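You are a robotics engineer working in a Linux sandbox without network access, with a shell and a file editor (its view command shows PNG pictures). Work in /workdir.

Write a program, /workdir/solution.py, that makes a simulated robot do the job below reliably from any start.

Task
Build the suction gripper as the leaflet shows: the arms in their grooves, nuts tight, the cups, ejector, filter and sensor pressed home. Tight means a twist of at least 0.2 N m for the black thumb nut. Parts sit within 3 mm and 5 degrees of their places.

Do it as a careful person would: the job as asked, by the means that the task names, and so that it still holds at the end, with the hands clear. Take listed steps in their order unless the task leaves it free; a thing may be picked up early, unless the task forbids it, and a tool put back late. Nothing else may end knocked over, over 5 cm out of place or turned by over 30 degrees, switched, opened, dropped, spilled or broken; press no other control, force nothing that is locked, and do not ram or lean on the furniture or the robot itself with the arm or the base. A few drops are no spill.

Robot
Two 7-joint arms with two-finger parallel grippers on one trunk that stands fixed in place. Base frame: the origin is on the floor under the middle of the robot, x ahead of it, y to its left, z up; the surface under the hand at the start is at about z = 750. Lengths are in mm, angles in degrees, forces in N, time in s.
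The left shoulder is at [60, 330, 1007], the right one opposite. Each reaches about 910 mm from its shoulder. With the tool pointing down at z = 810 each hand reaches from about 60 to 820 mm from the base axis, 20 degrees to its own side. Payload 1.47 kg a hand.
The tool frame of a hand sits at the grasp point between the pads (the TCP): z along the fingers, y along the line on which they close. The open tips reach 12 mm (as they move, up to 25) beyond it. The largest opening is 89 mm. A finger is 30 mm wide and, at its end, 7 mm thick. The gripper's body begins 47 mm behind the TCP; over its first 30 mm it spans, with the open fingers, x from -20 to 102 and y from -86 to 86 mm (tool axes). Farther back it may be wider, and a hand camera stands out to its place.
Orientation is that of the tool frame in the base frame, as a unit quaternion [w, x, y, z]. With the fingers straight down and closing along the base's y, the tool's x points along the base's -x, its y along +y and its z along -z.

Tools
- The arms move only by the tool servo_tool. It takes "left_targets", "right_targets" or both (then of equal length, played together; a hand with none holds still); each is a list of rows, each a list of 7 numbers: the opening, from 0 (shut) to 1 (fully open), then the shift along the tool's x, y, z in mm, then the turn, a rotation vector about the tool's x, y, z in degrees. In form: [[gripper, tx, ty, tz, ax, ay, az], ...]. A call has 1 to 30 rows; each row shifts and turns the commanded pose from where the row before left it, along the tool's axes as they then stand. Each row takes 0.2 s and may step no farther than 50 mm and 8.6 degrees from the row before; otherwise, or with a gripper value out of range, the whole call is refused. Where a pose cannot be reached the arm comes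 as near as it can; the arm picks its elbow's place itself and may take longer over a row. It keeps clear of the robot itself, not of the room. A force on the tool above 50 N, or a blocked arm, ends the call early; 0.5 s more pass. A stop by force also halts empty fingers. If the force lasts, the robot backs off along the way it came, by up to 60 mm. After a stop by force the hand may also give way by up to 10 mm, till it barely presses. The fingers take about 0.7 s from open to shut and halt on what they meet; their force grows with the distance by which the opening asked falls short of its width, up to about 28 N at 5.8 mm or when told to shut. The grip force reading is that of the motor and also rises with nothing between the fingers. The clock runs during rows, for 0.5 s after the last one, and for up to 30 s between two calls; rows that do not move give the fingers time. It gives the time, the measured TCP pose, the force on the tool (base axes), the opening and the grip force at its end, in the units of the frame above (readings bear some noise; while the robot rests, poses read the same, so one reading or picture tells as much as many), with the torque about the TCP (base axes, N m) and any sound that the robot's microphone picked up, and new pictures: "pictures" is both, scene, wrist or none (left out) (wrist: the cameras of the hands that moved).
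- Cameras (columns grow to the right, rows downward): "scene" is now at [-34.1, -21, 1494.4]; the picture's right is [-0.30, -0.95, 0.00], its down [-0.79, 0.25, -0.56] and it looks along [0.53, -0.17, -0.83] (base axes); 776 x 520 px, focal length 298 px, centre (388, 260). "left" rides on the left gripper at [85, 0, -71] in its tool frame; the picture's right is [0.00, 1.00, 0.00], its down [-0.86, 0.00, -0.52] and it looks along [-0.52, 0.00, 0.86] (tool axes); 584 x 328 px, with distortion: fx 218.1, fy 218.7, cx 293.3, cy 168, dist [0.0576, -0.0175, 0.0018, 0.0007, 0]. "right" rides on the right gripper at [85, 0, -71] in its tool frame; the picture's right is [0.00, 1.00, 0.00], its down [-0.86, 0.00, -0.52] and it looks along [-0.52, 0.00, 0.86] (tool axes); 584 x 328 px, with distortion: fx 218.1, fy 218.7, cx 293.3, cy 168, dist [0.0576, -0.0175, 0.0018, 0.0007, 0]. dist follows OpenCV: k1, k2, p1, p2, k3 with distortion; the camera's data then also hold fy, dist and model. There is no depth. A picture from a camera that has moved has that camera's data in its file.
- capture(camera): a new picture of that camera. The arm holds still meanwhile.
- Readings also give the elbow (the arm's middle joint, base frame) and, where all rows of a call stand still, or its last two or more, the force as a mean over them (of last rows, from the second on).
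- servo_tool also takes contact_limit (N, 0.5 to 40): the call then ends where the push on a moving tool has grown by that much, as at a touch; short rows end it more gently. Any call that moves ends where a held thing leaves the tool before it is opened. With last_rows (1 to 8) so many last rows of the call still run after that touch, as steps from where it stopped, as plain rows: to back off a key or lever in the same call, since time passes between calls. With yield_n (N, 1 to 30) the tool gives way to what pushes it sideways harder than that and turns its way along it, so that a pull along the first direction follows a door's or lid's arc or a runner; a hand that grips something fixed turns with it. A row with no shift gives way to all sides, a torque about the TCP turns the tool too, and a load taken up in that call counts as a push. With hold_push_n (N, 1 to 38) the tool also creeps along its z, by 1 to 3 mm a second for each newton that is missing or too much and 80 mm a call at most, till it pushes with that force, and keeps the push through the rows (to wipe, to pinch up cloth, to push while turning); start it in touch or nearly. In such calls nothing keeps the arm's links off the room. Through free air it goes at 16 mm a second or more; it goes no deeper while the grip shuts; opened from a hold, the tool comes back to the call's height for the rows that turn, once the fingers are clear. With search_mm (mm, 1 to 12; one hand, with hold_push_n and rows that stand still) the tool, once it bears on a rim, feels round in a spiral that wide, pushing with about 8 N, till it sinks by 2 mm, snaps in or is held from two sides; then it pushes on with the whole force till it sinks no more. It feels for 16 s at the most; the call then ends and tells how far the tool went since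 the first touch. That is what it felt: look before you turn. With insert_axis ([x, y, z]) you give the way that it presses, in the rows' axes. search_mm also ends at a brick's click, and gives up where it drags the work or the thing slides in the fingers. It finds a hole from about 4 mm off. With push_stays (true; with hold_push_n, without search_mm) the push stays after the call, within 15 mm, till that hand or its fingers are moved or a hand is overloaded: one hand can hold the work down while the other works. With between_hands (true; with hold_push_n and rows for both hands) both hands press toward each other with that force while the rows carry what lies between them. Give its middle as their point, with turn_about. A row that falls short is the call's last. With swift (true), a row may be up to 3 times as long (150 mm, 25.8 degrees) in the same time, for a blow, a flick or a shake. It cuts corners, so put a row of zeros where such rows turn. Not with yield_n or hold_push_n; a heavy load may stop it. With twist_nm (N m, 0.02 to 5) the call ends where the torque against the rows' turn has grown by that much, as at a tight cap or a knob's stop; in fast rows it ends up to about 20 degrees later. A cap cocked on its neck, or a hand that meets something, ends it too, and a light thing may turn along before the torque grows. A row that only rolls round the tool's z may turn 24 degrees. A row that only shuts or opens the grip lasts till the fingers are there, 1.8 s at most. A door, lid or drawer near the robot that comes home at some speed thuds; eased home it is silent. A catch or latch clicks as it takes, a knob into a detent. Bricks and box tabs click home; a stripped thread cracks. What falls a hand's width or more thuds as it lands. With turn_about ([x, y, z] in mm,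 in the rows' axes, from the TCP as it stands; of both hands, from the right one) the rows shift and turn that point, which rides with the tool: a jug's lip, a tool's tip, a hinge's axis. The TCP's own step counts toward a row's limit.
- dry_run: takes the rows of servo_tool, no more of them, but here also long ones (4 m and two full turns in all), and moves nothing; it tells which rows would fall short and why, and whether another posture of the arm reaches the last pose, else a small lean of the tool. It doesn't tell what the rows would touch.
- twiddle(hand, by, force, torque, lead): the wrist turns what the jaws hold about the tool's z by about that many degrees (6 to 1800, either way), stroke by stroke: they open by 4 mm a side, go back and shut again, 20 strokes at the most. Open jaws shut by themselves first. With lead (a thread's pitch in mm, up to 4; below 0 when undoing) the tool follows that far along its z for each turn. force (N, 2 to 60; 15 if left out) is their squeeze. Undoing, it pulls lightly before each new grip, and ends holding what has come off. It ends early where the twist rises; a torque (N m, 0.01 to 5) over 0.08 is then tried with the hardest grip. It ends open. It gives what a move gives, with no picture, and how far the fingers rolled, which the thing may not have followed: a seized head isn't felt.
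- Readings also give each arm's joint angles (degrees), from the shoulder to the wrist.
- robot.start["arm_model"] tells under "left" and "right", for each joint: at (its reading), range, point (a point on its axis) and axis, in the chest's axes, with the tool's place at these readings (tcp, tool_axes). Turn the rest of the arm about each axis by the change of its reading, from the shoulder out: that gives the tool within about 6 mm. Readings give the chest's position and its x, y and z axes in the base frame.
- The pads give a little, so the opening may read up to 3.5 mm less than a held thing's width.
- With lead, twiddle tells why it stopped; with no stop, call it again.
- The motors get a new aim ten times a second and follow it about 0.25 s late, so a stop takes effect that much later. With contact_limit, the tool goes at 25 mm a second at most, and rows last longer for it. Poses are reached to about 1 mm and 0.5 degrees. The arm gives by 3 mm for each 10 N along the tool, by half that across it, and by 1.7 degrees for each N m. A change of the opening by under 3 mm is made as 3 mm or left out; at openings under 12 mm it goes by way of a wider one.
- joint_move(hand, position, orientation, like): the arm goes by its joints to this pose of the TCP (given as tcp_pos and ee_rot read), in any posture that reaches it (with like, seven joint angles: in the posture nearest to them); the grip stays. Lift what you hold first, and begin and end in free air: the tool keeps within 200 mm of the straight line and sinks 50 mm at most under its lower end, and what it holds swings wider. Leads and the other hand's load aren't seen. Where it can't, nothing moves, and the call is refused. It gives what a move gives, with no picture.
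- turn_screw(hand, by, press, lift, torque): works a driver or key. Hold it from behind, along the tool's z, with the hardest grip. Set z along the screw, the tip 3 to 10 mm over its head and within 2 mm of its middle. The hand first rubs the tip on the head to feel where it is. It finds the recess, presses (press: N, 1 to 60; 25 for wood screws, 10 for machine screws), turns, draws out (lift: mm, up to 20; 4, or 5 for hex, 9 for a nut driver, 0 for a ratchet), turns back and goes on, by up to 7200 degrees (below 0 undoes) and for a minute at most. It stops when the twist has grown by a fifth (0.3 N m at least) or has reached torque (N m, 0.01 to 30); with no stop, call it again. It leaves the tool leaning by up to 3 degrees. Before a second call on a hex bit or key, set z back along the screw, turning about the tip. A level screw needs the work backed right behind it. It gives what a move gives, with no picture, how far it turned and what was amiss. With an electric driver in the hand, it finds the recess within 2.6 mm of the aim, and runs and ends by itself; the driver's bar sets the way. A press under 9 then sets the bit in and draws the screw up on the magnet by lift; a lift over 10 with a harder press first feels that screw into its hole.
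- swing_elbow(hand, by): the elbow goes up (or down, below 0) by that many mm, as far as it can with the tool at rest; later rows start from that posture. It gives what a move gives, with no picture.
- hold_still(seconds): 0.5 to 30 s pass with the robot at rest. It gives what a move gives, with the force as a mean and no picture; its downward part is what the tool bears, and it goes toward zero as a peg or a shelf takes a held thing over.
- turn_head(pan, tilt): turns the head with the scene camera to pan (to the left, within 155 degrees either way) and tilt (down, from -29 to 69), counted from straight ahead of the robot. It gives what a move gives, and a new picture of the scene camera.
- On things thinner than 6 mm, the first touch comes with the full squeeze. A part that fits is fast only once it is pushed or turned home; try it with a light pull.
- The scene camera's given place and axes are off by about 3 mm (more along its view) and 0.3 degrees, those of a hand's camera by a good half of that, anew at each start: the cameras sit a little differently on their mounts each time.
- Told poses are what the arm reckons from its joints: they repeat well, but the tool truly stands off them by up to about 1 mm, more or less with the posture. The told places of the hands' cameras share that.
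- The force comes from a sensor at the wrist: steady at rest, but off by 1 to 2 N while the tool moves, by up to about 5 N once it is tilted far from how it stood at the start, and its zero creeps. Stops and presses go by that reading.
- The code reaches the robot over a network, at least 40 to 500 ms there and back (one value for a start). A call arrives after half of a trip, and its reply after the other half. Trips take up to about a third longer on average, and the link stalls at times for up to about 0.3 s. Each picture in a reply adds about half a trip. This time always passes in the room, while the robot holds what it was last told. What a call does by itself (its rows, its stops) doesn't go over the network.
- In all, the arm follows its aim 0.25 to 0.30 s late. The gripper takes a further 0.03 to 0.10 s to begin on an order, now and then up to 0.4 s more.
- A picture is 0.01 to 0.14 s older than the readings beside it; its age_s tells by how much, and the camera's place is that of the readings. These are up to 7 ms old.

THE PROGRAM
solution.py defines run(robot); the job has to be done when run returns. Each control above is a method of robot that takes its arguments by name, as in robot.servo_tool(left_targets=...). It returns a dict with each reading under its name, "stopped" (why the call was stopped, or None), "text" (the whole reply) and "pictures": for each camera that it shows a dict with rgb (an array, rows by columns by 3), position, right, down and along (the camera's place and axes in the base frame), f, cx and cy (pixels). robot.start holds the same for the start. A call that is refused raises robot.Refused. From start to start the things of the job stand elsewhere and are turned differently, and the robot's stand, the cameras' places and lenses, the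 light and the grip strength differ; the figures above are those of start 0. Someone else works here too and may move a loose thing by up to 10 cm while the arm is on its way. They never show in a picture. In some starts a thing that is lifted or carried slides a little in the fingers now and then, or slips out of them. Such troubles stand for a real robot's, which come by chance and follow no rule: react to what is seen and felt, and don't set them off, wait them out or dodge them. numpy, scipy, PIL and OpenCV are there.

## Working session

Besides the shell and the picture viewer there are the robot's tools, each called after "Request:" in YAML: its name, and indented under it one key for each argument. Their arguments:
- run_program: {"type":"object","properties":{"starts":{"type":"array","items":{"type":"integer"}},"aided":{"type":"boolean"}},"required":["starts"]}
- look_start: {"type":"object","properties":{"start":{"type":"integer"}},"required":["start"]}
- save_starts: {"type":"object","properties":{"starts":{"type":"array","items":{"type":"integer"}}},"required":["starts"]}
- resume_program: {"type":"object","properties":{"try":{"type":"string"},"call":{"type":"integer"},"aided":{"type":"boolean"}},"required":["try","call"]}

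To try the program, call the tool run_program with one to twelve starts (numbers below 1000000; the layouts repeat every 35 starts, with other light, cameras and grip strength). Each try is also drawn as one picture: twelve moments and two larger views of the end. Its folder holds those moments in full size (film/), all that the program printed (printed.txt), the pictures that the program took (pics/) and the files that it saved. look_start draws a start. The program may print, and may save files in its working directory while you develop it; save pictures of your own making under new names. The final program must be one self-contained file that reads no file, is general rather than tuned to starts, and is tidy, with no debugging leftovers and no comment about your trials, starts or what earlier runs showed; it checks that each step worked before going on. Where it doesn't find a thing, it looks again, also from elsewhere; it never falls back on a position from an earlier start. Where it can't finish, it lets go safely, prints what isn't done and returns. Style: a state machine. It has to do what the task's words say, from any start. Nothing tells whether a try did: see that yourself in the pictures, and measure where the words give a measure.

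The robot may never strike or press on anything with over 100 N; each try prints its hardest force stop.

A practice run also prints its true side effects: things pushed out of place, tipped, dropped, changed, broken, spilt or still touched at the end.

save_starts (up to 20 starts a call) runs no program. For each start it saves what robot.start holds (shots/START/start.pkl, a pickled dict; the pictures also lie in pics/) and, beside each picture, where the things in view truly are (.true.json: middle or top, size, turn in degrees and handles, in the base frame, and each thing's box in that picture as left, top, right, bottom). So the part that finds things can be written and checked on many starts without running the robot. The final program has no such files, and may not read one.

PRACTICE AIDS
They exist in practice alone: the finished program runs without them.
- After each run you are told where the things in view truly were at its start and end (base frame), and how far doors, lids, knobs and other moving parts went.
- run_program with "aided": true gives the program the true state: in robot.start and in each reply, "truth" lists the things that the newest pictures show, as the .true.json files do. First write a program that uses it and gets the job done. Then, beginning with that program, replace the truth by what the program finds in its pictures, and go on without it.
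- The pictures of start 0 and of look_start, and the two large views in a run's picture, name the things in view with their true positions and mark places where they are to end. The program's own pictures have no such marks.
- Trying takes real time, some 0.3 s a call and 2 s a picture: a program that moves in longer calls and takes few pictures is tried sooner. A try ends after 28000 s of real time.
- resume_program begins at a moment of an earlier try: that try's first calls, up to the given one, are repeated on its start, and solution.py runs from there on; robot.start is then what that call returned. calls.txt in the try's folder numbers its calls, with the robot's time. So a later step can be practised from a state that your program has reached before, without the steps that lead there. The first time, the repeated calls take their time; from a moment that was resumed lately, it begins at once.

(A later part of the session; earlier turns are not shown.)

```bash
cd /workdir; cat src/f_plan.py
```

```text
# ---------------------------------------------------------------- planning

TIP = 25.0          # how far the fingers reach beyond the TCP when they hold a part
HOVER = 55.0        # from how far off a grasp is looked at
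STOPOVER = 10.0     # the cost of setting a part down for a new grip


def thinned(points, spacing):
    return points[np.unique(np.round(points / spacing), axis=0, return_index=True)[1]]


@functools.lru_cache(maxsize=None)
def gripper_points(width):
    """Points on the fingertips, on the rest of the gripper, and on the wrist."""
    tips = jaws(width).skin(5.5)
    rest = np.r_[jaws(width).skin(12), PALM.skin(16)]
    wrist = grid((-100, -50, 0, 50, 100), (-30, 30), (-200, -250))
    return thinned(tips[tips[:, 2] > -15], 3), thinned(rest[rest[:, 2] < -8], 9), wrist


def way_out(tool, ducks=False):
    """The way along which a part slides out from between the pads: the steepest, or a flat one as the tool leans."""
    way = Z + 1.8 * unit(across(-tool.axis, Z)) if ducks else Z
    return unit(across(way, tool.rot[..., 1]))


class Room:
    """What the gripper has to keep clear of: with a margin or, snugly, with hardly any and brushing the cloth."""
    MARGINS = {False: (4, 10, 30), True: (2, 6, 26)}
    ducks = False

    def __init__(self, world, without, more=()):
        self.world, self.more = world, more
        self.reliefs = self.with_margins(lambda snug: world.relief(without, snug).plus(more))

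    def overhangs(self):
        return Relief.level(0).plus([*self.world.overhangs(), *self.more]).widened(2)

    def with_margins(self, relief_for):
        return {snug: list(map(relief_for(snug).widened, margins)) for snug, margins in self.MARGINS.items()}

    def gaps(self, tools, width, snug, least, target=()):
        """How far the gripper is from things at each pose; it isn't worked out in full under least.
        The target counts for the fingertips alone, without a margin round it."""
        reliefs = [self.reliefs[snug][0].plus(target), *self.reliefs[snug][1:]]
        gaps = np.full(len(tools), np.inf)
        for relief, points, spare in zip(reliefs, gripper_points(round(width)), (0, 3, 20)):
            todo = np.flatnonzero(gaps >= least)
            for batch in np.array_split(todo, len(todo) // 400 + 1):
                gaps[batch] = np.minimum(gaps[batch], relief.gaps(tools[batch](points)).min(-1) - spare)
        return gaps

    def way_points(self, snug):
        """How far along the way out the gripper is checked, against which room, and whether snugly."""
        return (15, self, snug), (45, self, snug)

    def lets_out(self, points, ways):
        """For each way out, whether a part with these points can be taken along it."""
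        return np.full(len(ways), self.overhangs.gaps(points + HOVER * Z).min() > 0)


class LowRoom(Room):
    """The room for a hand that ducks under the beam and the arms."""
    ducks = True

    def __init__(self, world, without):
        self.above = Room(world, without)
        self.reliefs = self.with_margins(lambda snug: world.vault(without, snug))

    def way_points(self, snug):
        return (15, self, snug), (35, self, snug), (HOVER, self.above, False)

    def lets_out(self, points, ways):
        return np.min([room.reliefs[snug][0].gaps(thinned(points, 6) + off * ways[:, None]).min(-1)
                       for off, room, snug in self.way_points(True)], 0) > 0


@dataclass
class Hold:
    """A way for a hand to hold a part at some pose."""
    cost: float
    side: str
    tool: Pose
    grip: Pose              # the tool in the part's frame
    joints: np.ndarray
    opening: float
    ducks: bool

    @property
    def hover(self):
        return self.tool.shifted(HOVER * way_out(self.tool, self.ducks))


@dataclass
class Grips:
    """Poses of the tool in a part's frame, with their costs."""
    kind: Kind
    tools: Pose
    costs: np.ndarray
    span: float = None      # what the jaws open round, if not the part's width

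    def __post_init__(self):
        self.span = self.kind.width if self.span is None else self.span
        self.shut = self.kind.squashed or self.span

    def spun(self, pose):
        """The poses that look like this one, as the part is alike all round or from both ends."""
        spins = np.arange(0, 360, 180 if self.kind.is_arm else 15)
        if not self.kind.is_arm and 50 < angle(pose.axis, Z) < 130:
            pose = tumbled(self.kind, guess_of(self.kind, pose))
            spins = grid((0, 180), (0, -6, 6, -13, 13, -22, 22, -32, 32)).sum(1)
        return pose @ Pose(spin(2, spins))

    def holds(self, room, pose, least, sides=tuple(SHOULDER), bias=None):
        """For each side, the best hold with each grip on a part at this pose, as one Hold of arrays.
        least is the gap that the fingers should keep over things."""
        tools = Pose.stack([self.spun(pose)[:, None] @ self.tools])
        lean, roll = angle(tools.axis, -Z), abs(90 - angle(tools.rot[..., 1], Z))
        costs = np.where((lean < 61.5) & (roll < 36), (lean / 40) ** 2 + (roll / 15) ** 2, np.inf)
        costs += np.resize(self.costs, len(tools))
        todo = np.flatnonzero(np.isfinite(costs))
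        _, samples, groups = np.unique(np.round(np.c_[tools.rot[todo].reshape(-1, 9) * 20, tools.pos[todo] / 50]),
                                       axis=0, return_index=True, return_inverse=True)
        reach = {side: np.full(len(tools), np.inf) for side in sides}
        for side in sides:
            nearer = tools[todo[samples]].shifted(5 * unit(SHOULDER[side] - pose.pos))
            reach[side][todo] = best_posture(side, nearer, HOVER)[1][groups.ravel()]
        todo = np.flatnonzero(np.isfinite(np.min(list(reach.values()), 0)))
        openings = np.zeros(len(tools))
        tight, openings[todo] = self._tightness(room, pose, tools[todo], least)
        costs[todo] += tight
        found, count = {}, len(self.tools)
        for side in sides:
            own = np.where(np.isfinite(reach[side]), costs, np.inf) + (bias(side, tools) if bias else 0)
            best = (own + reach[side]).reshape(-1, count).argmin(0) * count + np.arange(count)
            joints, total, todo = np.zeros((count, 7)), own[best], np.isfinite(own[best])
            joints[todo], awkward = best_posture(side, tools[best[todo]], HOVER)
            total[todo] += awkward
            found[side] = Hold(total, side, tools[best], self.tools, joints, openings[best], room.ducks)
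        return found

    def _tightness(self, room, pose, tools, least):
        """The cost of how near to things the gripper comes at each pose, and the opening to come with."""
        costs, openings = np.full(len(tools), np.inf), np.zeros(len(tools))
        target, out, floor = [(self.kind.solid, pose)], way_out(tools, room.ducks), least - 1.7
        shut = room.gaps(tools, self.shut, True, floor)
        shut[~room.lets_out(pose(self.kind.solid.skin(5)), out)] = -np.inf
        for more, snug, dearer in (22, False, 0), (11, False, 2.5), (7, True, 7):
            opening = self.span and self.span + more
            todo = np.flatnonzero((shut >= floor) & (costs > dearer))
            gaps = np.minimum(shut[todo], room.gaps(tools[todo], opening, snug, floor, target))
            for off, there, snug_there in room.way_points(snug):
                swept = (room.ducks | (out[todo, 2] < 0.99)) & (gaps >= floor)
                on_way = tools[todo[swept]].shifted(off * out[todo[swept]])
                gaps[swept] = np.minimum(gaps[swept], there.gaps(on_way, opening, snug_there, floor, target))
            cost = dearer + 0.4 * np.maximum(least + 2.5 - gaps, 0) + 2.5 * np.maximum(least - gaps, 0)
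            better = (gaps >= floor) & (cost < costs[todo])
            costs[todo[better]], openings[todo[better]] = cost[better], opening
        return costs, openings


def best_hold(holds, extra=None):
    """The cheapest of the holds, counting extra for each side and grip; None if there is none."""
    totals = {side: hold.cost + (extra[side] if extra else 0) for side, hold in holds.items()}
    side = min(totals, key=lambda side: totals[side].min())
    hold, i = holds[side], totals[side].argmin()
    if np.isfinite(totals[side][i]):
        return Hold(totals[side][i], side, hold.tool[i], hold.grip[i], hold.joints[i], hold.opening[i], hold.ducks)


def pinch(kind, tool):
    """Shuts the pads on a part from a pose in its frame: gives the centred pose and what it costs to carry
    the part so, or None if the pads would have no sure hold."""
    skin = kind.solid.skin(1.5)
    points = tool.inverse()(skin)
    x, y, z = points.T
    inset = np.min([15 - abs(x), TIP - z, z - TIP + 36, FULL_OPENING / 2 - abs(y)], 0)
    crest = (skin[:, 2] <= 14) | (abs(skin[:, 1]) < 0.1) if kind.is_arm else abs(skin[:, 0]) < 0.1
    patches, reaches, depth = [], [], np.inf
    for side in y, -y:
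        reaches.append(min(side[inset > -3.5].max(initial=-99), kind.squashed / 2 or 99))
        touching = crest & (inset > 2) & (side > reaches[-1] - (0.4 if kind.is_arm else 1))
        patches.append(points[touching][:, ::2])
        depth = min(depth, inset[touching].max(initial=0))
    if not depth or sum(reaches) > kind.width + 8 or ((z < -40) & (abs(y) < 60) & (x > -45) & (x < 115)).any():
        return None
    centres = np.array([patch.mean(0) for patch in patches])
    skew = norm(centres[0] - centres[1]) / sum(reaches)
    if not 0 <= skew < 0.5:
        return None
    centre, shift = centres.mean(0), (reaches[0] - reaches[1]) / 2
    extent = min(3.5 * norm(patch.std(0)) for patch in patches)
    lever = norm(tool.inverse()(kind.solid.middle) - vec(centre[0], shift, centre[1]))
    cost = 10 / (2 + extent) + 8 / depth + (lever / 30) ** 2 + (centre[0] / 10) ** 2 + 6 * skew
    return tool @ Pose(pos=shift * Y), cost


def squeezed(kind, pose, width):
    """A part's pose in the tool's frame once the pads have shut to this width: an arm's bar rolls toward lying flat."""
    if not kind.is_arm or abs(pose.rot[1, 0]) > 0.5:
        return pose
    askew = 45 - (np.degrees(np.arctan2(pose.rot[1, 2], pose.rot[1, 1])) + 45) % 90
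    rolled = pose @ Pose(pos=7 * Z) @ Pose(spin(0, -askew * np.linspace(0, 1, 20))) @ Pose(pos=-7 * Z)
    return rolled[abs(np.ptp(rolled(kind.solid.corners[0])[..., 1], axis=-1) - width).argmin()]


def aimed(rots, anchor, places):
    """Tool poses with each rotation that bring the anchor to each of the places (x, depth) on the pads."""
    spots = np.c_[places[:, 0], np.zeros(len(places)), TIP - places[:, 1]]
    return Pose.stack([Pose(rots, anchor)[:, None] @ Pose(pos=-spots)])


@functools.lru_cache(maxsize=None)
def carrying_grips(kind):
    height = kind.tips + 6
    if kind.is_arm:
        lean, roll = grid(np.arange(-45, 46, 15), np.arange(-105, 106, 15)).T
        tools = [aimed(spin(0, roll) @ spin(1, 180 + lean), vec(x, 0, height), grid([0], np.arange(0, 16, 3)))
                 for x in (0, -25, 25, -50, 50)]
        yaw, lean = grid((-90, 90), np.arange(-105, 106, 15)).T
        tools.append(aimed(spin(2, yaw) @ spin(1, 180 + lean), vec(kind.reach, 0, 29),
                           grid(np.arange(-12, 13, 4), np.arange(-3, 16, 2))))
    else:
        places = grid(np.arange(-15, 16, 5), np.arange(-12, 22, 3))
        places[:, 1] += places[:, 0] / 5 % 3
        tools = [aimed(spin(1, 180 + np.arange(-165, 181, 15)), height * Z, places)]
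    tools, costs = zip(*filter(None, (pinch(kind, tool) for tool in Pose.stack(tools))))
    return Grips(kind, Pose.stack(tools), np.array(costs))


def endwise_grips(kind):
    """Grips on both ends of a part that lies."""
    leans, places = np.arange(-60, 61, 15), grid(np.arange(-10, 11, 5), (4, 6, 9))
    rots = np.concatenate([spin(2, leans) @ np.array([sign * Y, sign * Z, X]).T for sign in (1, -1)])
    costs = np.tile((places[:, 0] / 6) ** 2 + 12 / places[:, 1], len(rots))
    return Grips(kind, aimed(rots, kind.solid.middle, places), costs, span=kind.solid.high[2])


def turning_grips():
    """Grips with the tool's axis on a nut's."""
    leans = vec(0, -1.5, 1.5, -3, 3, -5, 5)
    return Grips(NUT, aimed(spin(1, 180 + leans), 13 * Z, grid([0], [8])), leans ** 2)


def seating_grips(kind):
    """Grips on a cup that stands on its nipple."""
    leans = np.arange(-18, 19, 3)
    return Grips(kind, aimed(spin(1, 180 + leans), kind.solid.high[2] * Z, grid([0], [kind.solid.high[2] - kind.tips])),
                 (leans / 6) ** 2)


def pressing_grips(kind):
    """Poses of the shut fingertips a little above a fitting."""
    leans = np.arange(-24, 25, 6)
    return Grips(kind, aimed(spin(1, 180 + leans), kind.solid.high[2] * Z, grid([0], [-9])), (leans / 8) ** 2, span=0)


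def mounting_cost(kind, grips):
    """How ill the grips suit putting a part into its slot."""
    tips = grips(TIP * Z)[..., 2]
    off = grips.inverse()((kind.tips + 6) * Z)
    return ((angle(grips.axis, -Z) / kind.lean) ** 2 + ((90 - angle(grips.rot[..., 1], Z)) / 6) ** 2
            + ((tips - kind.tips) / 6) ** 2 + (off[..., 0] / 12) ** 2 + (off[..., 1] / 6) ** 2)


@dataclass(eq=False)
class Stop:
    """A place to let a part go: a slot, or a free spot where it then comes to rest."""
    pose: Pose
    rest: Pose
    slot: Slot = None
    cost: float = 0.0       # of all that remains to be done from there


class Route:
    """The cheapest way to get a part into a slot, with stops for new grips where they pay; or, if it has to wait,
    to put it aside for that. Further stops are only weighed while the way is dear without them."""

    def __init__(self, world, part, waits, bias):
        self.world, self.part, self.waits, self.bias = world, part, waits, bias
        self.slot = next(other for other in world.slots if other.kind is part.kind and not other.part)
        self.grips = carrying_grips(part.kind)
        self.room = Room(world, [part])
        self.stops, self.stages, self.leads_on = [], 0, True
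        # For each side and grip, the cost from this grasp on, and from a later one on.
        self.onward = {side: np.full(len(self.grips.tools), np.inf) for side in SHOULDER}
        self.later = dict(self.onward)

    def free_spot(self):
        """A place on the bare table before the board with room round it."""
        relief, table = self.world.relief([self.part]), self.world.board.pos[2] - BOARD_THICKNESS
        spots = grid(np.arange(320, 471, 10), np.arange(-350, 351, 10), [table])
        size = norm(self.part.kind.solid.high - self.part.kind.solid.low) / 2
        worth = -0.1 * norm(spots - vec(420, -300 if self.waits else 0, table))
        for over, margin, weight in (1, 15, 4), (BOARD_THICKNESS + 1, 70, 1):
            room = cv2.distanceTransform((relief.heights < table + over).view(np.uint8), cv2.DIST_L2, 5) * Relief.CELL
            worth += weight * np.minimum(room.ravel()[relief.cells(spots)], size + margin)
        return spots[worth.argmax()]

    def rests(self, upright):
        """Yields, for each way to leave the part standing or lying, the stops that end in it."""
        kind, world, spot = self.part.kind, self.world, self.free_spot()

        def resting(yaw, tilt, drop=0):
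            pose = tumbled(kind, np.r_[spot, yaw, (0, tilt) if kind.is_arm else (tilt, 0)])
            return pose.shifted((spot[2] + drop - pose(kind.solid.skin(1.5))[:, 2].min()) * Z)

        if upright and kind in FITTINGS:
            taken = [other.pose.pos for other in world.parts]
            for socket in world.sockets:
                if norm(taken - world.seat(socket).pos).min() > 25:
                    yield [Stop(world.seat(socket), world.seat(socket), socket)]
        elif upright:
            for yaw in (0, 90) if kind.is_arm else (0,):
                yield [Stop(resting(yaw, tilt, abs(tilt) / 8), resting(yaw, 0), cost=(tilt / 15) ** 2)
                       for tilt in ((0, -12, 12, -24, 24) if kind.is_arm else (0,))]
        else:
            tilt = max(rest for rest in kind.rests if rest < 180)
            for yaw in range(0, 360, 45) if kind.is_arm else range(30, 360, 60):
                yield [Stop(resting(yaw, tilt + more), resting(yaw, tilt), cost=abs(more) / 6)
                       for more in ((0, -15) if kind.is_arm else (0, 12))]

    def deepen(self):
        """Weighs the next stops: the slot itself, then standing rests, then lying ones."""
        self.stages += 1
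        seat = self.world.seat(self.slot)
        stops = [Stop(seat, seat, self.slot)] if self.stages == 1 else []
        for group in self.rests(self.stages == 2) if self.stages > 1 else ():
            again = best_hold(self.grips.holds(self.room, group[0].rest, 2.2), self.later)
            for stop in group if again else ():
                stop.cost += STOPOVER + again.cost
                stops.append(stop)
        allowed = self.stages > 1 or not self.waits
        for stop in stops:
            for side, hold in self.placings(stop, self.grips.tools, 1).items():
                self.later[side] = np.minimum(self.later[side], hold.cost)
                if allowed:
                    self.onward[side] = np.minimum(self.onward[side], hold.cost)
        self.stops += stops * allowed

    def placings(self, stop, tools, least, sides=tuple(SHOULDER)):
        kind = self.part.kind
        costs = stop.cost + (mounting_cost(kind, tools) if stop.slot else np.zeros(len(tools)))
        return Grips(kind, tools, costs).holds(self.room, stop.pose, least, sides, self.bias)

    def enough(self, hold):
        return self.stages == 3 or hold and hold.cost < 6 + (STOPOVER + 5) * self.stages

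    def pick(self):
        """The best hold on the part as it lies, from above if that can be done; None if there is none."""
        return self.pick_in(Room(self.world, [self.part])) or self.pick_in(LowRoom(self.world, [self.part]))

    def pick_in(self, room):
        """The best hold that this room allows. Failing that, one that only serves to lay the part elsewhere."""
        kind = self.part.kind
        holds = self.grips.holds(room, self.part.pose, 2.2, bias=self.bias)
        while best_hold(holds) and not self.enough(best_hold(holds, self.onward)):
            self.deepen()
        hold = best_hold(holds, self.onward)
        self.leads_on = bool(hold)
        hold = hold or best_hold(holds)
        if not hold and not kind.is_arm:
            hold = best_hold(endwise_grips(kind).holds(room, self.part.pose, 2.2, bias=self.bias))
        return hold

    def place(self, side, grip):
        """The best stop for the part as a hand now holds it, and the hold there; None if there is none."""
        options = []
        while True:
            options += [(stop, best_hold(self.placings(stop, grip[None], 0, [side])))
                        for stop in self.stops[len(options):]]
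            best = min((option for option in options if option[1]), key=lambda option: option[1].cost, default=None)
            if self.enough(best and best[1]):
                return best
            self.deepen()


def will_be_shadowed(world, part):
    """Whether the part will be hard to get at once those before it are mounted."""
    last = max(number for number, slot in enumerate(world.slots) if slot.kind is part.kind)
    ghosts = [(slot.kind.solid, world.seat(slot)) for slot in world.slots[:last] if not slot.part]
    if min((norm(across(pose(solid.skin(5)) - part.middle, Z)).min() for solid, pose in ghosts), default=999) > 110:
        return False
    now, later = (best_hold(carrying_grips(part.kind).holds(Room(world, world.loose(), things), part.pose, 2.2))
                  for things in ([], ghosts))
    return not later or bool(now) and later.cost > now.cost + 5


def lies_on(upper, lower):
    def overhang(one, other):
        points = one.pose(one.kind.solid.skin(3))
        gaps = Relief.level(0).plus([other.thing]).gaps(points)
        return ((gaps > -1) & (gaps < 60)).sum()

    return norm(upper.middle - lower.middle) < 180 and overhang(upper, lower) > max(10, overhang(lower, upper))


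def errands(world, slot):
    """Yields (part, whether it has to wait) for what may be taken next toward filling a slot, the most fitting first.
    Parts that are to be saved from being built over come before the wanted ones. What lies on one of either comes
    before it, and what lies beside it after it."""
    loose = sorted(world.loose(), key=lambda part: -part.middle[1])
    for part in loose:
        part.stays_free = part.stays_free or not will_be_shadowed(world, part)
    threatened = [part for part in loose if not part.stays_free and part.kind is not slot.kind]
    wanted = sorted((part for part in loose if part.kind is slot.kind), key=lambda part: part.stays_free)
    for group in threatened, wanted:
        for part in group:
            for other in [other for other in loose if other is not part and lies_on(other, part)] + [part]:
                yield other, group is threatened or other not in wanted
        for part in group:
            distances = {other: norm(other.pose(other.kind.solid.skin(5)) - part.middle).min() for other in loose}
            for other in sorted(loose, key=distances.get):
                if other not in group and distances[other] < 90 and not other.put_aside:
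                    yield other, True


class Pilot:
    """Takes the hands through free air; the idle one waits at its side."""
    LIFTS = grid((0, 60), (0,), (35, 70, 130, 200))

    def __init__(self, world, hands):
        self.world, self.hands = world, hands

    @staticmethod
    def outward(hand):
        return vec(1, 1 if hand.side == 'left' else -1, 1)

    def park(self, hand):
        pose = Pose(spin(2, 180 + 40 * self.outward(hand)[1]) @ DOWN, vec(300, 560, 1080) * self.outward(hand))
        if norm(hand.pose.pos - pose.pos) > 20:
            self.fly(hand, pose, best_posture(hand.side, pose[None])[0][0])

    def travel(self, hand, goal, like, load=None):
        for other in self.hands.values():
            if other is not hand:
                self.park(other)
        self.fly(hand, goal, like, load)

    def lifted(self, hand, pose, like):
        """Postures with the tool above a pose, some of them drawn toward the shoulder."""
        back = unit(across(SHOULDER[hand.side] - pose.pos, Z))
        return list(postures_near(hand.side, pose.shifted(self.LIFTS[:, :1] * back + self.LIFTS[:, 2:] * Z), like))

    def fly(self, hand, goal, like, load=None):
        """Goes to goal by the cheapest of some ways over postures above its two ends and one high up."""
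        end = postures_near(hand.side, goal[None], like)
        if not len(end):
            raise NoWay(f'the {hand.side} hand can not reach its aim')
        home = Pose(spin(2, 180) @ DOWN, vec(400, 220, 1100) * self.outward(hand))
        layers = [[hand.joints], self.lifted(hand, hand.pose, hand.joints),
                  list(best_posture(hand.side, home[None])[0]), self.lifted(hand, goal, end[0]), list(end)]
        relief = self.world.relief([load])
        reliefs = relief.widened(4), relief.widened(24)
        points = thinned(np.vstack(gripper_points(round(hand.width))), 10)
        if load:
            points = np.r_[points, thinned((hand.pose.inverse() @ load.pose)(load.kind.solid.skin(5)), 7)]
        ways = [(0.0, layers[0])]
        for layer in layers[1:]:
            ways += [min(((cost + self.leg_cost(hand, way[-1], joints, points, reliefs, bool(load)), way + [joints])
                          for cost, way in ways), key=lambda pair: pair[0]) for joints in layer]
        cost, way = ways[-1]
        if not np.isfinite(cost):
            raise NoWay(f'the {hand.side} hand has no free way to its aim')
        for start, end in itertools.pairwise(way):
            for joints in np.linspace(start, end, 6 if self.strays(hand, start, end) else 2)[1:]:
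                hand.swing(joints)

    @staticmethod
    def strays(hand, start, end):
        """Whether the tool would swing too wide or too low for a single move by the joints."""
        path = forward(hand.side, np.linspace(start, end, 20))[0].pos
        line = path[-1] - path[0]
        along = np.clip(dot(path - path[0], line) / max(dot(line, line), 1), 0, 1)
        wide = norm(path - path[0] - along[:, None] * line).max() > 180
        return wide or path[:, 2].min() < path[(0, -1), 2].min() - 42

    def leg_cost(self, hand, start, end, points, reliefs, loaded):
        """The cost of a move by the joints: inf if it would touch things. A load is best carried low."""
        change = abs(end - start).max()
        tools = forward(hand.side, np.linspace(start, end, int(min(change, 60)) + 4))[0]
        points, risen = tools(points), np.maximum(np.diff(tools.pos[:, 2]), 0).sum()
        close, wide = (relief.gaps(points).min(-1) for relief in reliefs)
        if close.min() < min(10, close[0] - 1, close[-1] - 1):
            return np.inf
        steps = norm(np.diff(points[:, ::20], axis=0)).max(-1)
        crowded = np.clip(1 - wide[1:] / 30, 0, 1) @ steps
        return 1 + 20 * self.strays(hand, start, end) + change / 60 + crowded / 20 + loaded * risen / 30
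```

```bash
cd /workdir; cat src/b_models.py; cat src/c_hands.py
```

```text
# ---------------------------------------------------------------- the things

(OTHER, TABLE, BOARD, SILVER, STEEL, BRASS, BLACK, PLATE, BLOCK, BLUE, ORANGE, RED, GREEN, WHITE, YELLOW,
 FINGER, PAPER, CLOTH, HOLE, GREY) = range(20)

# The board and the body have their origins under the body's middle, on the board's top.
TABLE_TOP, BOARD_THICKNESS = 750.0, 8.0
STUDS = (112.0, -112.0, 0.0)
PORTS = ((26.0, 56.0), (-26.0, 56.0), (0.0, -56.0))
SOCKETS = (-200.0, -262.0, -324.0)
PANEL = (-188.8, 129.0, -370.0, 370.0, -BOARD_THICKNESS, 0.0, BOARD)
RESTS = [(15 + side * half - 4, 15 + side * half + 4, y - 15, y + 15, 0, 8, GREY)
         for y, half in ((196, 54), (258, 35), (320, 54)) for side in (-1, 1)]
BLOCKS = [(-100, -80, y - 10, y + 10, 0, 12, GREY) for y in SOCKETS]
KIT_BOARD = Solid(
    [PANEL, (-183, -164.7, -75, 75, 0, 0.2, YELLOW), *RESTS, *BLOCKS,
     *[(-94.6, -85.4, y - 4.6, y + 4.6, 12, 12.1, HOLE) for y in SOCKETS]],
    [(x, y, 0, 8, 2.9, 2.9, GREY) for x in (15, 80) for y in SOCKETS], spacing=4)
BODY = Solid(
    [(-65, 65, -90, 90, 0, 12, PLATE), (-60, -52, -40, 40, 12, 12.2, YELLOW),
     (-19.2, 19.2, -135, 135, 41, 67, SILVER),
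     (19.2, 41.7, 41.3, 70.6, 43.5, 66.8, BLOCK), (-41.7, -19.2, 41.3, 70.6, 43.5, 66.8, BLOCK),
     *[(-19.2, 19.2, y + side - 2, y + side + 2, 67, 72, SILVER) for y in STUDS for side in (-14, 14)]],
    [(0, 0, 12, 32, 28, 28, SILVER), (0, 0, 32, 41, 38, 38, SILVER),
     *[(0, y, 67, 94, 2.8, 2.8, STEEL) for y in STUDS],
     *[(x, y, 66.8, 77.4, 7.9, 7.9, BRASS) for x, y in PORTS],
     *[(x, y, 77.4, 77.5, 4.2, 4.2, HOLE) for x, y in PORTS]], spacing=3)
FOOT, BEAM = Solid(BODY.boxes[:2], BODY.cones[:1]), Solid(BODY.boxes[2:], BODY.cones[1:])

# What stands round the board: the leaflet behind it, stacked cloth at its left, a heap of cloth at its right.
LEAFLET = Solid([(0, 6, -210, 210, 0, 308, PAPER)], spacing=6)
LEAFLET_LEAN = Pose(spin(1, 30.8))
SURROUNDINGS = Solid(
    [(-470, 420, -800, 800, -9, -8, TABLE), (-199, 173, 403, 700, -8, 34, CLOTH),
     (-158, -80, -620, -428, -8, 30, CLOTH)],
    [cone for x, y, r in ((-58, -474, 77), (-8, -540, 85), (-80, -565, 70))
     for cone in lathe([(-8, 75, r, r, CLOTH), (75, 122, r, r - 30, CLOTH)], x, y)])


@dataclass(eq=False)
class Kind:
    """A kind of part. Its origin is the middle of its lower end, and z points up once it is mounted."""
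    name: str
    count: int
    solid: Solid
    colour: int
    rests: tuple            # the tilts at which it can lie on a level surface
    tips: float             # how far above its lower end the fingertips should be to mount it
    lean: float             # a lean of the tool that starts to hinder mounting it
    reach: float = 0.0      # from an arm's middle to its nipples
    squashed: float = 0.0   # a cup's width in the grip

    @property
    def width(self):
        return 2 * self.solid.high[1]

    @property
    def is_arm(self):
        return self.reach > 0

    @property
    def is_cup(self):
        return self.squashed > 0


def arm_kind(name, count, half, reach, colour):
    nipple = [(14, 18, 7.4, 7.4, BRASS), (18, 36, 6.1, 6.1, STEEL), (36, 45, 3.4, 3.4, STEEL)]
    cones = lathe(nipple, reach) + lathe(nipple, -reach) + lathe([(14, 14.1, 3.5, 3.5, HOLE)])
    return Kind(name, count, Solid([(-half, half, -10, 10, 0, 14, colour)], cones), colour, (0, 90), 6.5, 15, reach)


def turned(*profile):
    return Solid(cones=lathe(profile), spacing=1.5)


STEM = (0, 10, 4, 4, STEEL)
LONG_ARM = arm_kind('long arm', 2, 90, 78, SILVER)
SHORT_ARM = arm_kind('short arm', 1, 62, 50, BLACK)
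NUT = Kind('thumb nut', 3, turned((0, 8, 6.5, 6.5, BLACK), (8, 19, 13.3, 13.3, BLACK), (19, 19.1, 3, 3, HOLE)),
           BLACK, (0, 50, 90, 180), 7, 17)
BLUE_CUP = Kind('blue cup', 4, turned((0, 12, 7.6, 7.6, BLUE), (12, 16, 7.6, 13, BLUE), (16, 19.3, 13, 8, BLUE),
                                      (19.3, 23, 8, 13, BLUE), (23, 27, 13, 8, BLUE), (27, 32, 8, 15, BLUE)),
                BLUE, (0, 71, 83, 180), 13, 11, squashed=20)
ORANGE_CUP = Kind('orange cup', 2, turned((0, 12, 8, 8, ORANGE), (12, 18, 8, 9.2, ORANGE), (18, 25, 9.2, 18, ORANGE)),
                  ORANGE, (0, 68, 180), 12, 11, squashed=24)
EJECTOR = Kind('ejector', 1, turned(STEM, (10, 30, 9, 9, RED), (30, 46, 7.5, 7.5, RED), (46, 46.1, 5.2, 5.2, BLACK)),
               RED, (0, 90, 180), 14, 20)
FILTER = Kind('filter', 1, turned(STEM, (10, 15, 10.6, 10.6, BLACK), (15, 39, 10.2, 10.2, WHITE),
                                  (39, 43, 11, 11, WHITE)),
              WHITE, (0, 89, 180), 14, 20)
SENSOR = Kind('sensor', 1, turned(STEM, (10, 15.5, 7, 7, STEEL), (15.5, 34, 12, 12, GREEN), (34, 34.1, 4, 4, WHITE)),
              GREEN, (0, 90, 180), 15, 20)
FITTINGS = (EJECTOR, FILTER, SENSOR)
KINDS = (BLUE_CUP, ORANGE_CUP, EJECTOR, SENSOR, LONG_ARM, SHORT_ARM, NUT, FILTER)

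# The gripper, in the tool's frame.
FULL_OPENING = 88.8
CAMERA_MOUNT = Pose(np.array([Y, (-0.8554, 0, -0.5180), (-0.5180, 0, 0.8554)]).T, (85, 0, -70.8))
PALM = Solid([(-28, 28, -53, 53, -75, -47, FINGER), (-38, 38, -53, 53, -150, -75, FINGER),
              (-60, -33, -16, 16, -121, -82, FINGER), (38, 110, -15, 15, -100, -67, FINGER),
              (-38, 38, -38, 38, -195, -150, FINGER)])


def fingertip(width):
    """How far the fingers reach beyond the TCP at this opening."""
    return np.sqrt(55 ** 2 - (width / 2 - 9) ** 2) - 29.8


def fingers(width):
    """The fingers as the hand's camera sees them."""
    y, tip = width / 2, fingertip(width) - 2.45
    return Solid(mirrored([(-14.4, 13.2, y, y + 1.05, tip - 38, tip + 0.7, FINGER),
                           (-16.7, 15.5, y + 1.05, y + 7.2, tip - 39, tip, FINGER),
                           (-8.9, 7.7, y + 7.2, y + 14, tip - 50, tip - 9.3, FINGER)]), spacing=1.5)


@functools.lru_cache(maxsize=None)
def jaws(width):
    """The room that the fingers and their links take up."""
    y, tip = width / 2, fingertip(width)
    knuckle = vec(*[np.interp(width, (0, 22, 45, 89), line) for line in ((52, 62.5, 72.5, 87), (-38, -42, -50, -70))])
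    corners = np.linspace(vec(y + 19, tip - 38), knuckle, 5)
    links = [(-9, 9, y, out, -75, z, FINGER) for out, z in zip(corners[1:, 0], corners[:-1, 1])]
    return Solid(mirrored([(-16, 16, y, y + 7.2, tip - 39, tip, FINGER),
                           (-9, 9, y + 7.2, y + 14, tip - 50, tip - 11, FINGER), *links]))


# ---------------------------------------------------------------- the robot

SHOULDER = {'left': vec(60, 330, 1007), 'right': vec(60, -330, 1007)}
JOINT_SIGNS = {'left': vec(-1, 1, -1, 1, -1, 1, -1), 'right': np.ones(7)}
JOINT_LOW, JOINT_HIGH = vec(-175, -116, -175, -3, -175, -95, -175), vec(175, 118, 175, 181, 175, 178, 175)
UPPER_ARM, FOREARM, WRIST = vec(52.5, 0, 293), vec(-77.5, 0, 342.5), vec(-76, 0, 246.8)
FLANGE = spin(2, 180)
DOWN = spin(1, 180)
ARM_STYLES = ((0, 1), (25, 1), (-25, 1), (50, 1), (-50, 1), (0, -1), (30, -1), (-30, -1))


def forward(side, joints):
    """The tool's pose, the elbow and the wrist at these joint angles."""
    q = np.moveaxis(joints * JOINT_SIGNS[side], -1, 0)
    upper = spin(2, q[0]) @ spin(1, q[1]) @ spin(2, q[2])
    fore = upper @ spin(1, q[3])
    hand = fore @ spin(2, q[4]) @ spin(1, q[5])
    elbow = SHOULDER[side] + upper @ UPPER_ARM
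    wrist = elbow + fore @ FOREARM
    return Pose(hand @ spin(2, q[6]) @ FLANGE, wrist + hand @ WRIST), elbow, wrist


def posture(side, tool, style):
    """Joint angles for the tool's poses with the elbow's swing and the wrist's side of style, and how
    awkward they are: inf where the arm can't take them with room to spare."""
    swing, flip = np.radians(style[0]), style[1]
    upper_length, fore_length = norm(UPPER_ARM), norm(FOREARM)
    offset = np.degrees(np.arctan2(UPPER_ARM[0], UPPER_ARM[2]) - np.arctan2(FOREARM[0], FOREARM[2]))
    z = tool.axis
    centre = tool.pos - WRIST[2] * z - SHOULDER[side]
    along = unit(centre) - 0.3 * Z
    for _ in range(12):
        y = flip * unit(np.cross(along, z))
        wrist = centre - WRIST[0] * np.cross(y, z)
        span, out = norm(wrist), unit(wrist)
        cosine = (span ** 2 - upper_length ** 2 - fore_length ** 2) / (2 * upper_length * fore_length)
        bend = np.degrees(np.arccos(np.clip(cosine, -1, 1))) + offset
        chord = UPPER_ARM + spin(1, bend) @ FOREARM
        level = unit(np.cross(Z, out))
        hinge = np.cos(swing) * level + np.sin(swing) * np.cross(out, level)
        upper = np.stack([np.cross(hinge, out), hinge, out], -1) @ spin(1, -bearing(chord[..., (2, 0)]))
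        fore = upper @ spin(1, bend)
        along = fore[..., 2]
    hand = np.stack([np.cross(y, z), y, z], -1)
    m, n = transposed(fore) @ hand, transposed(hand) @ tool.rot @ FLANGE
    sign = np.where(dot(upper[..., :2, 2], out[..., :2]) >= 0, 1.0, -1.0)
    joints = JOINT_SIGNS[side] * np.degrees(np.stack([
        np.arctan2(sign * upper[..., 1, 2], sign * upper[..., 0, 2]),
        sign * np.arccos(np.clip(upper[..., 2, 2], -1, 1)),
        np.arctan2(sign * upper[..., 2, 1], -sign * upper[..., 2, 0]), np.radians(bend),
        np.arctan2(-m[..., 0, 1], m[..., 1, 1]), np.arctan2(-m[..., 2, 0], m[..., 2, 2]),
        np.arctan2(n[..., 1, 0], n[..., 0, 0])], -1))
    slack = upper_length + fore_length - span
    room = np.minimum(joints - JOINT_LOW, JOINT_HIGH - joints).min(-1)
    cost = (abs(style[0]) / 12 + 4 * (flip < 0) + np.maximum(25 - slack, 0) ** 2 / 60
            + np.maximum(35 - room, 0) / 5 + np.maximum(15 - abs(joints[..., 5]), 0) / 5 + abs(joints[..., 6]) / 120)
    ahead, aside, _ = np.moveaxis((wrist + SHOULDER[side]) * np.sign(SHOULDER[side]), -1, 0)
    off_trunk = ahead > 150 + 0.3 * np.maximum(130 - aside, 0)
    reached = (slack > 3) & (room > 10) & off_trunk & (norm(forward(side, joints)[0].pos - tool.pos) < 1)
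    return joints, np.where(reached, cost, np.inf)


def best_posture(side, tools, rise=0.0):
    """For an array of poses: the least awkward joint angles from which the tool can also rise, and their cost."""
    joints, costs = np.zeros((len(tools), 7)), np.full(len(tools), np.inf)
    near = norm(tools.pos - WRIST[2] * tools.axis - SHOULDER[side]) < norm(UPPER_ARM) + norm(FOREARM) - WRIST[0]
    for style in ARM_STYLES:
        todo = np.flatnonzero(near & (costs > 2 + abs(style[0]) / 12 + 4 * (style[1] < 0)))
        if len(todo):
            found, cost = posture(side, tools[todo], style)
            if rise:
                raised, cost_raised = posture(side, tools[todo].shifted(rise * Z), style)
                cost = np.where(abs(raised - found).max(-1) < 40, np.maximum(cost, cost_raised), np.inf)
            better = cost < costs[todo]
            joints[todo[better]], costs[todo[better]] = found[better], cost[better]
    return joints, costs


def postures_near(side, tools, like):
    """For each of the poses that the arm can reach, the joint angles nearest to like."""
    found, costs = map(np.array, zip(*[posture(side, tools, style) for style in ARM_STYLES]))
    changes = abs(found - like).max(-1) + costs
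    return found[changes.argmin(0), np.arange(len(tools))][np.isfinite(changes.min(0))]


class Mishap(Exception):
    """A step went otherwise than planned."""


class NoWay(Mishap):
    """A move could not be made, and nothing has moved."""


class Link:
    """The connection to the robot, with its newest readings and the number of snaps that have been heard."""

    def __init__(self, robot):
        self.robot, self.reply, self.snaps = robot, robot.start, 0

    def call(self, name, **arguments):
        try:
            reply = getattr(self.robot, name)(**arguments)
        except self.robot.Refused as refusal:
            raise NoWay(f'{name} was refused: {refusal}') from refusal
        if 'left_tcp_pos' in reply:
            self.reply = reply
        self.snaps += 'snap' in reply['text']
        return reply


class Hand:
    """One arm with its gripper. Rows go from the commanded pose, which is tracked in aim."""

    def __init__(self, link, side):
        self.link, self.side = link, side
        self.aim, self.opening = self.pose, FULL_OPENING
        self.camera, self.tint = CAMERA_MOUNT, np.zeros(3)

    def _read(self, name):
        return np.array(self.link.reply[f'{self.side}_{name}'], float)

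    @property
    def pose(self):
        return Pose(Rotation.from_quat(np.roll(self._read('ee_rot'), -1)).as_matrix(), self._read('tcp_pos'))

    @property
    def joints(self):
        return self._read('joint angles')

    @property
    def width(self):
        return float(self._read('grip_width'))

    @property
    def force(self):
        return self._read('force')

    @property
    def compliance(self):
        """How far the tool gives way to a force, in mm for each N."""
        joints, axis = self.joints, self.pose.axis
        here, nudged = (forward(self.side, angles)[0].pos for angles in (joints, joints + 0.1 * np.eye(7)))
        lever = (nudged - here) / np.radians(0.1)
        return 0.85e-6 * lever.T @ lever + 0.15 * (np.eye(3) + np.outer(axis, axis))

    def rows_to(self, goal, stride):
        shift, twist = goal.pos - self.aim.pos, turn_of(self.aim.rot.T @ goal.rot)
        count = int(max(1, np.ceil(norm(shift) / stride), np.ceil(norm(twist) / 6)))
        frames = self.aim.rot @ turn(np.arange(count)[:, None] * twist / count)
        return [[self.opening / FULL_OPENING, *(shift @ frame / count).tolist(), *(twist / count).tolist()]
                for frame in frames]

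    def servo(self, rows, **options):
        return self.link.call('servo_tool', **{f'{self.side}_targets': rows}, **options)

    def move(self, goal, opening=None, stride=30.0, **options):
        """Goes straight toward goal and gives the reply of the last call, which may tell of a stop."""
        if opening is not None:
            self.opening = float(np.clip(opening, 0, FULL_OPENING))
        start, rows = self.aim, self.rows_to(goal, stride)
        for first in range(0, len(rows), 30):
            reply = self.servo(rows[first:first + 30], **options)
            if reply['stopped'] and "on the row's line" in reply['text']:
                way = unit(goal.pos - start.pos)
                self.aim = Pose(goal.rot, start.pos + way * dot(self.pose.pos - start.pos, way))
                return reply
            if reply['stopped'] or 'out of reach' in reply['text']:
                self.aim = self.pose
                return reply
        self.aim = goal
        return reply

    def go(self, goal, opening=None, stride=30.0, **options):
        """Goes straight to goal through free air."""
        for _ in range(2):
            reply = self.move(goal, opening, stride, **options)
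            if reply['stopped']:
                raise Mishap(f'the {self.side} hand was stopped: {reply["stopped"]}')
            if norm(self.pose.pos - goal.pos) < 2.2 and norm(turn_of(self.pose.rot.T @ goal.rot)) < 1.5:
                return
            self.aim = self.pose
        raise Mishap(f'the {self.side} hand fell short of its aim')

    def set_opening(self, opening):
        if opening != self.opening:
            self.move(self.aim, opening)

    def swing(self, joints, halvings=2):
        """Goes straight to these joint angles, in shorter moves if a long one is refused."""
        goal = forward(self.side, joints)[0]
        quaternion = np.roll(Rotation.from_matrix(np.array(goal.rot)).as_quat(), 1)
        try:
            reply = self.link.call('joint_move', hand=self.side, position=goal.pos.tolist(),
                                   orientation=quaternion.tolist(), like=joints.tolist())
        except NoWay:
            if not halvings:
                raise
            self.swing((self.joints + joints) / 2, halvings - 1)
            return self.swing(joints, halvings - 1)
        if reply['stopped'] or norm(self.pose.pos - goal.pos) > 8:
            self.aim = self.pose
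            raise Mishap(f'the {self.side} arm was stopped on its way: {reply["stopped"]}')
        self.aim = goal
```

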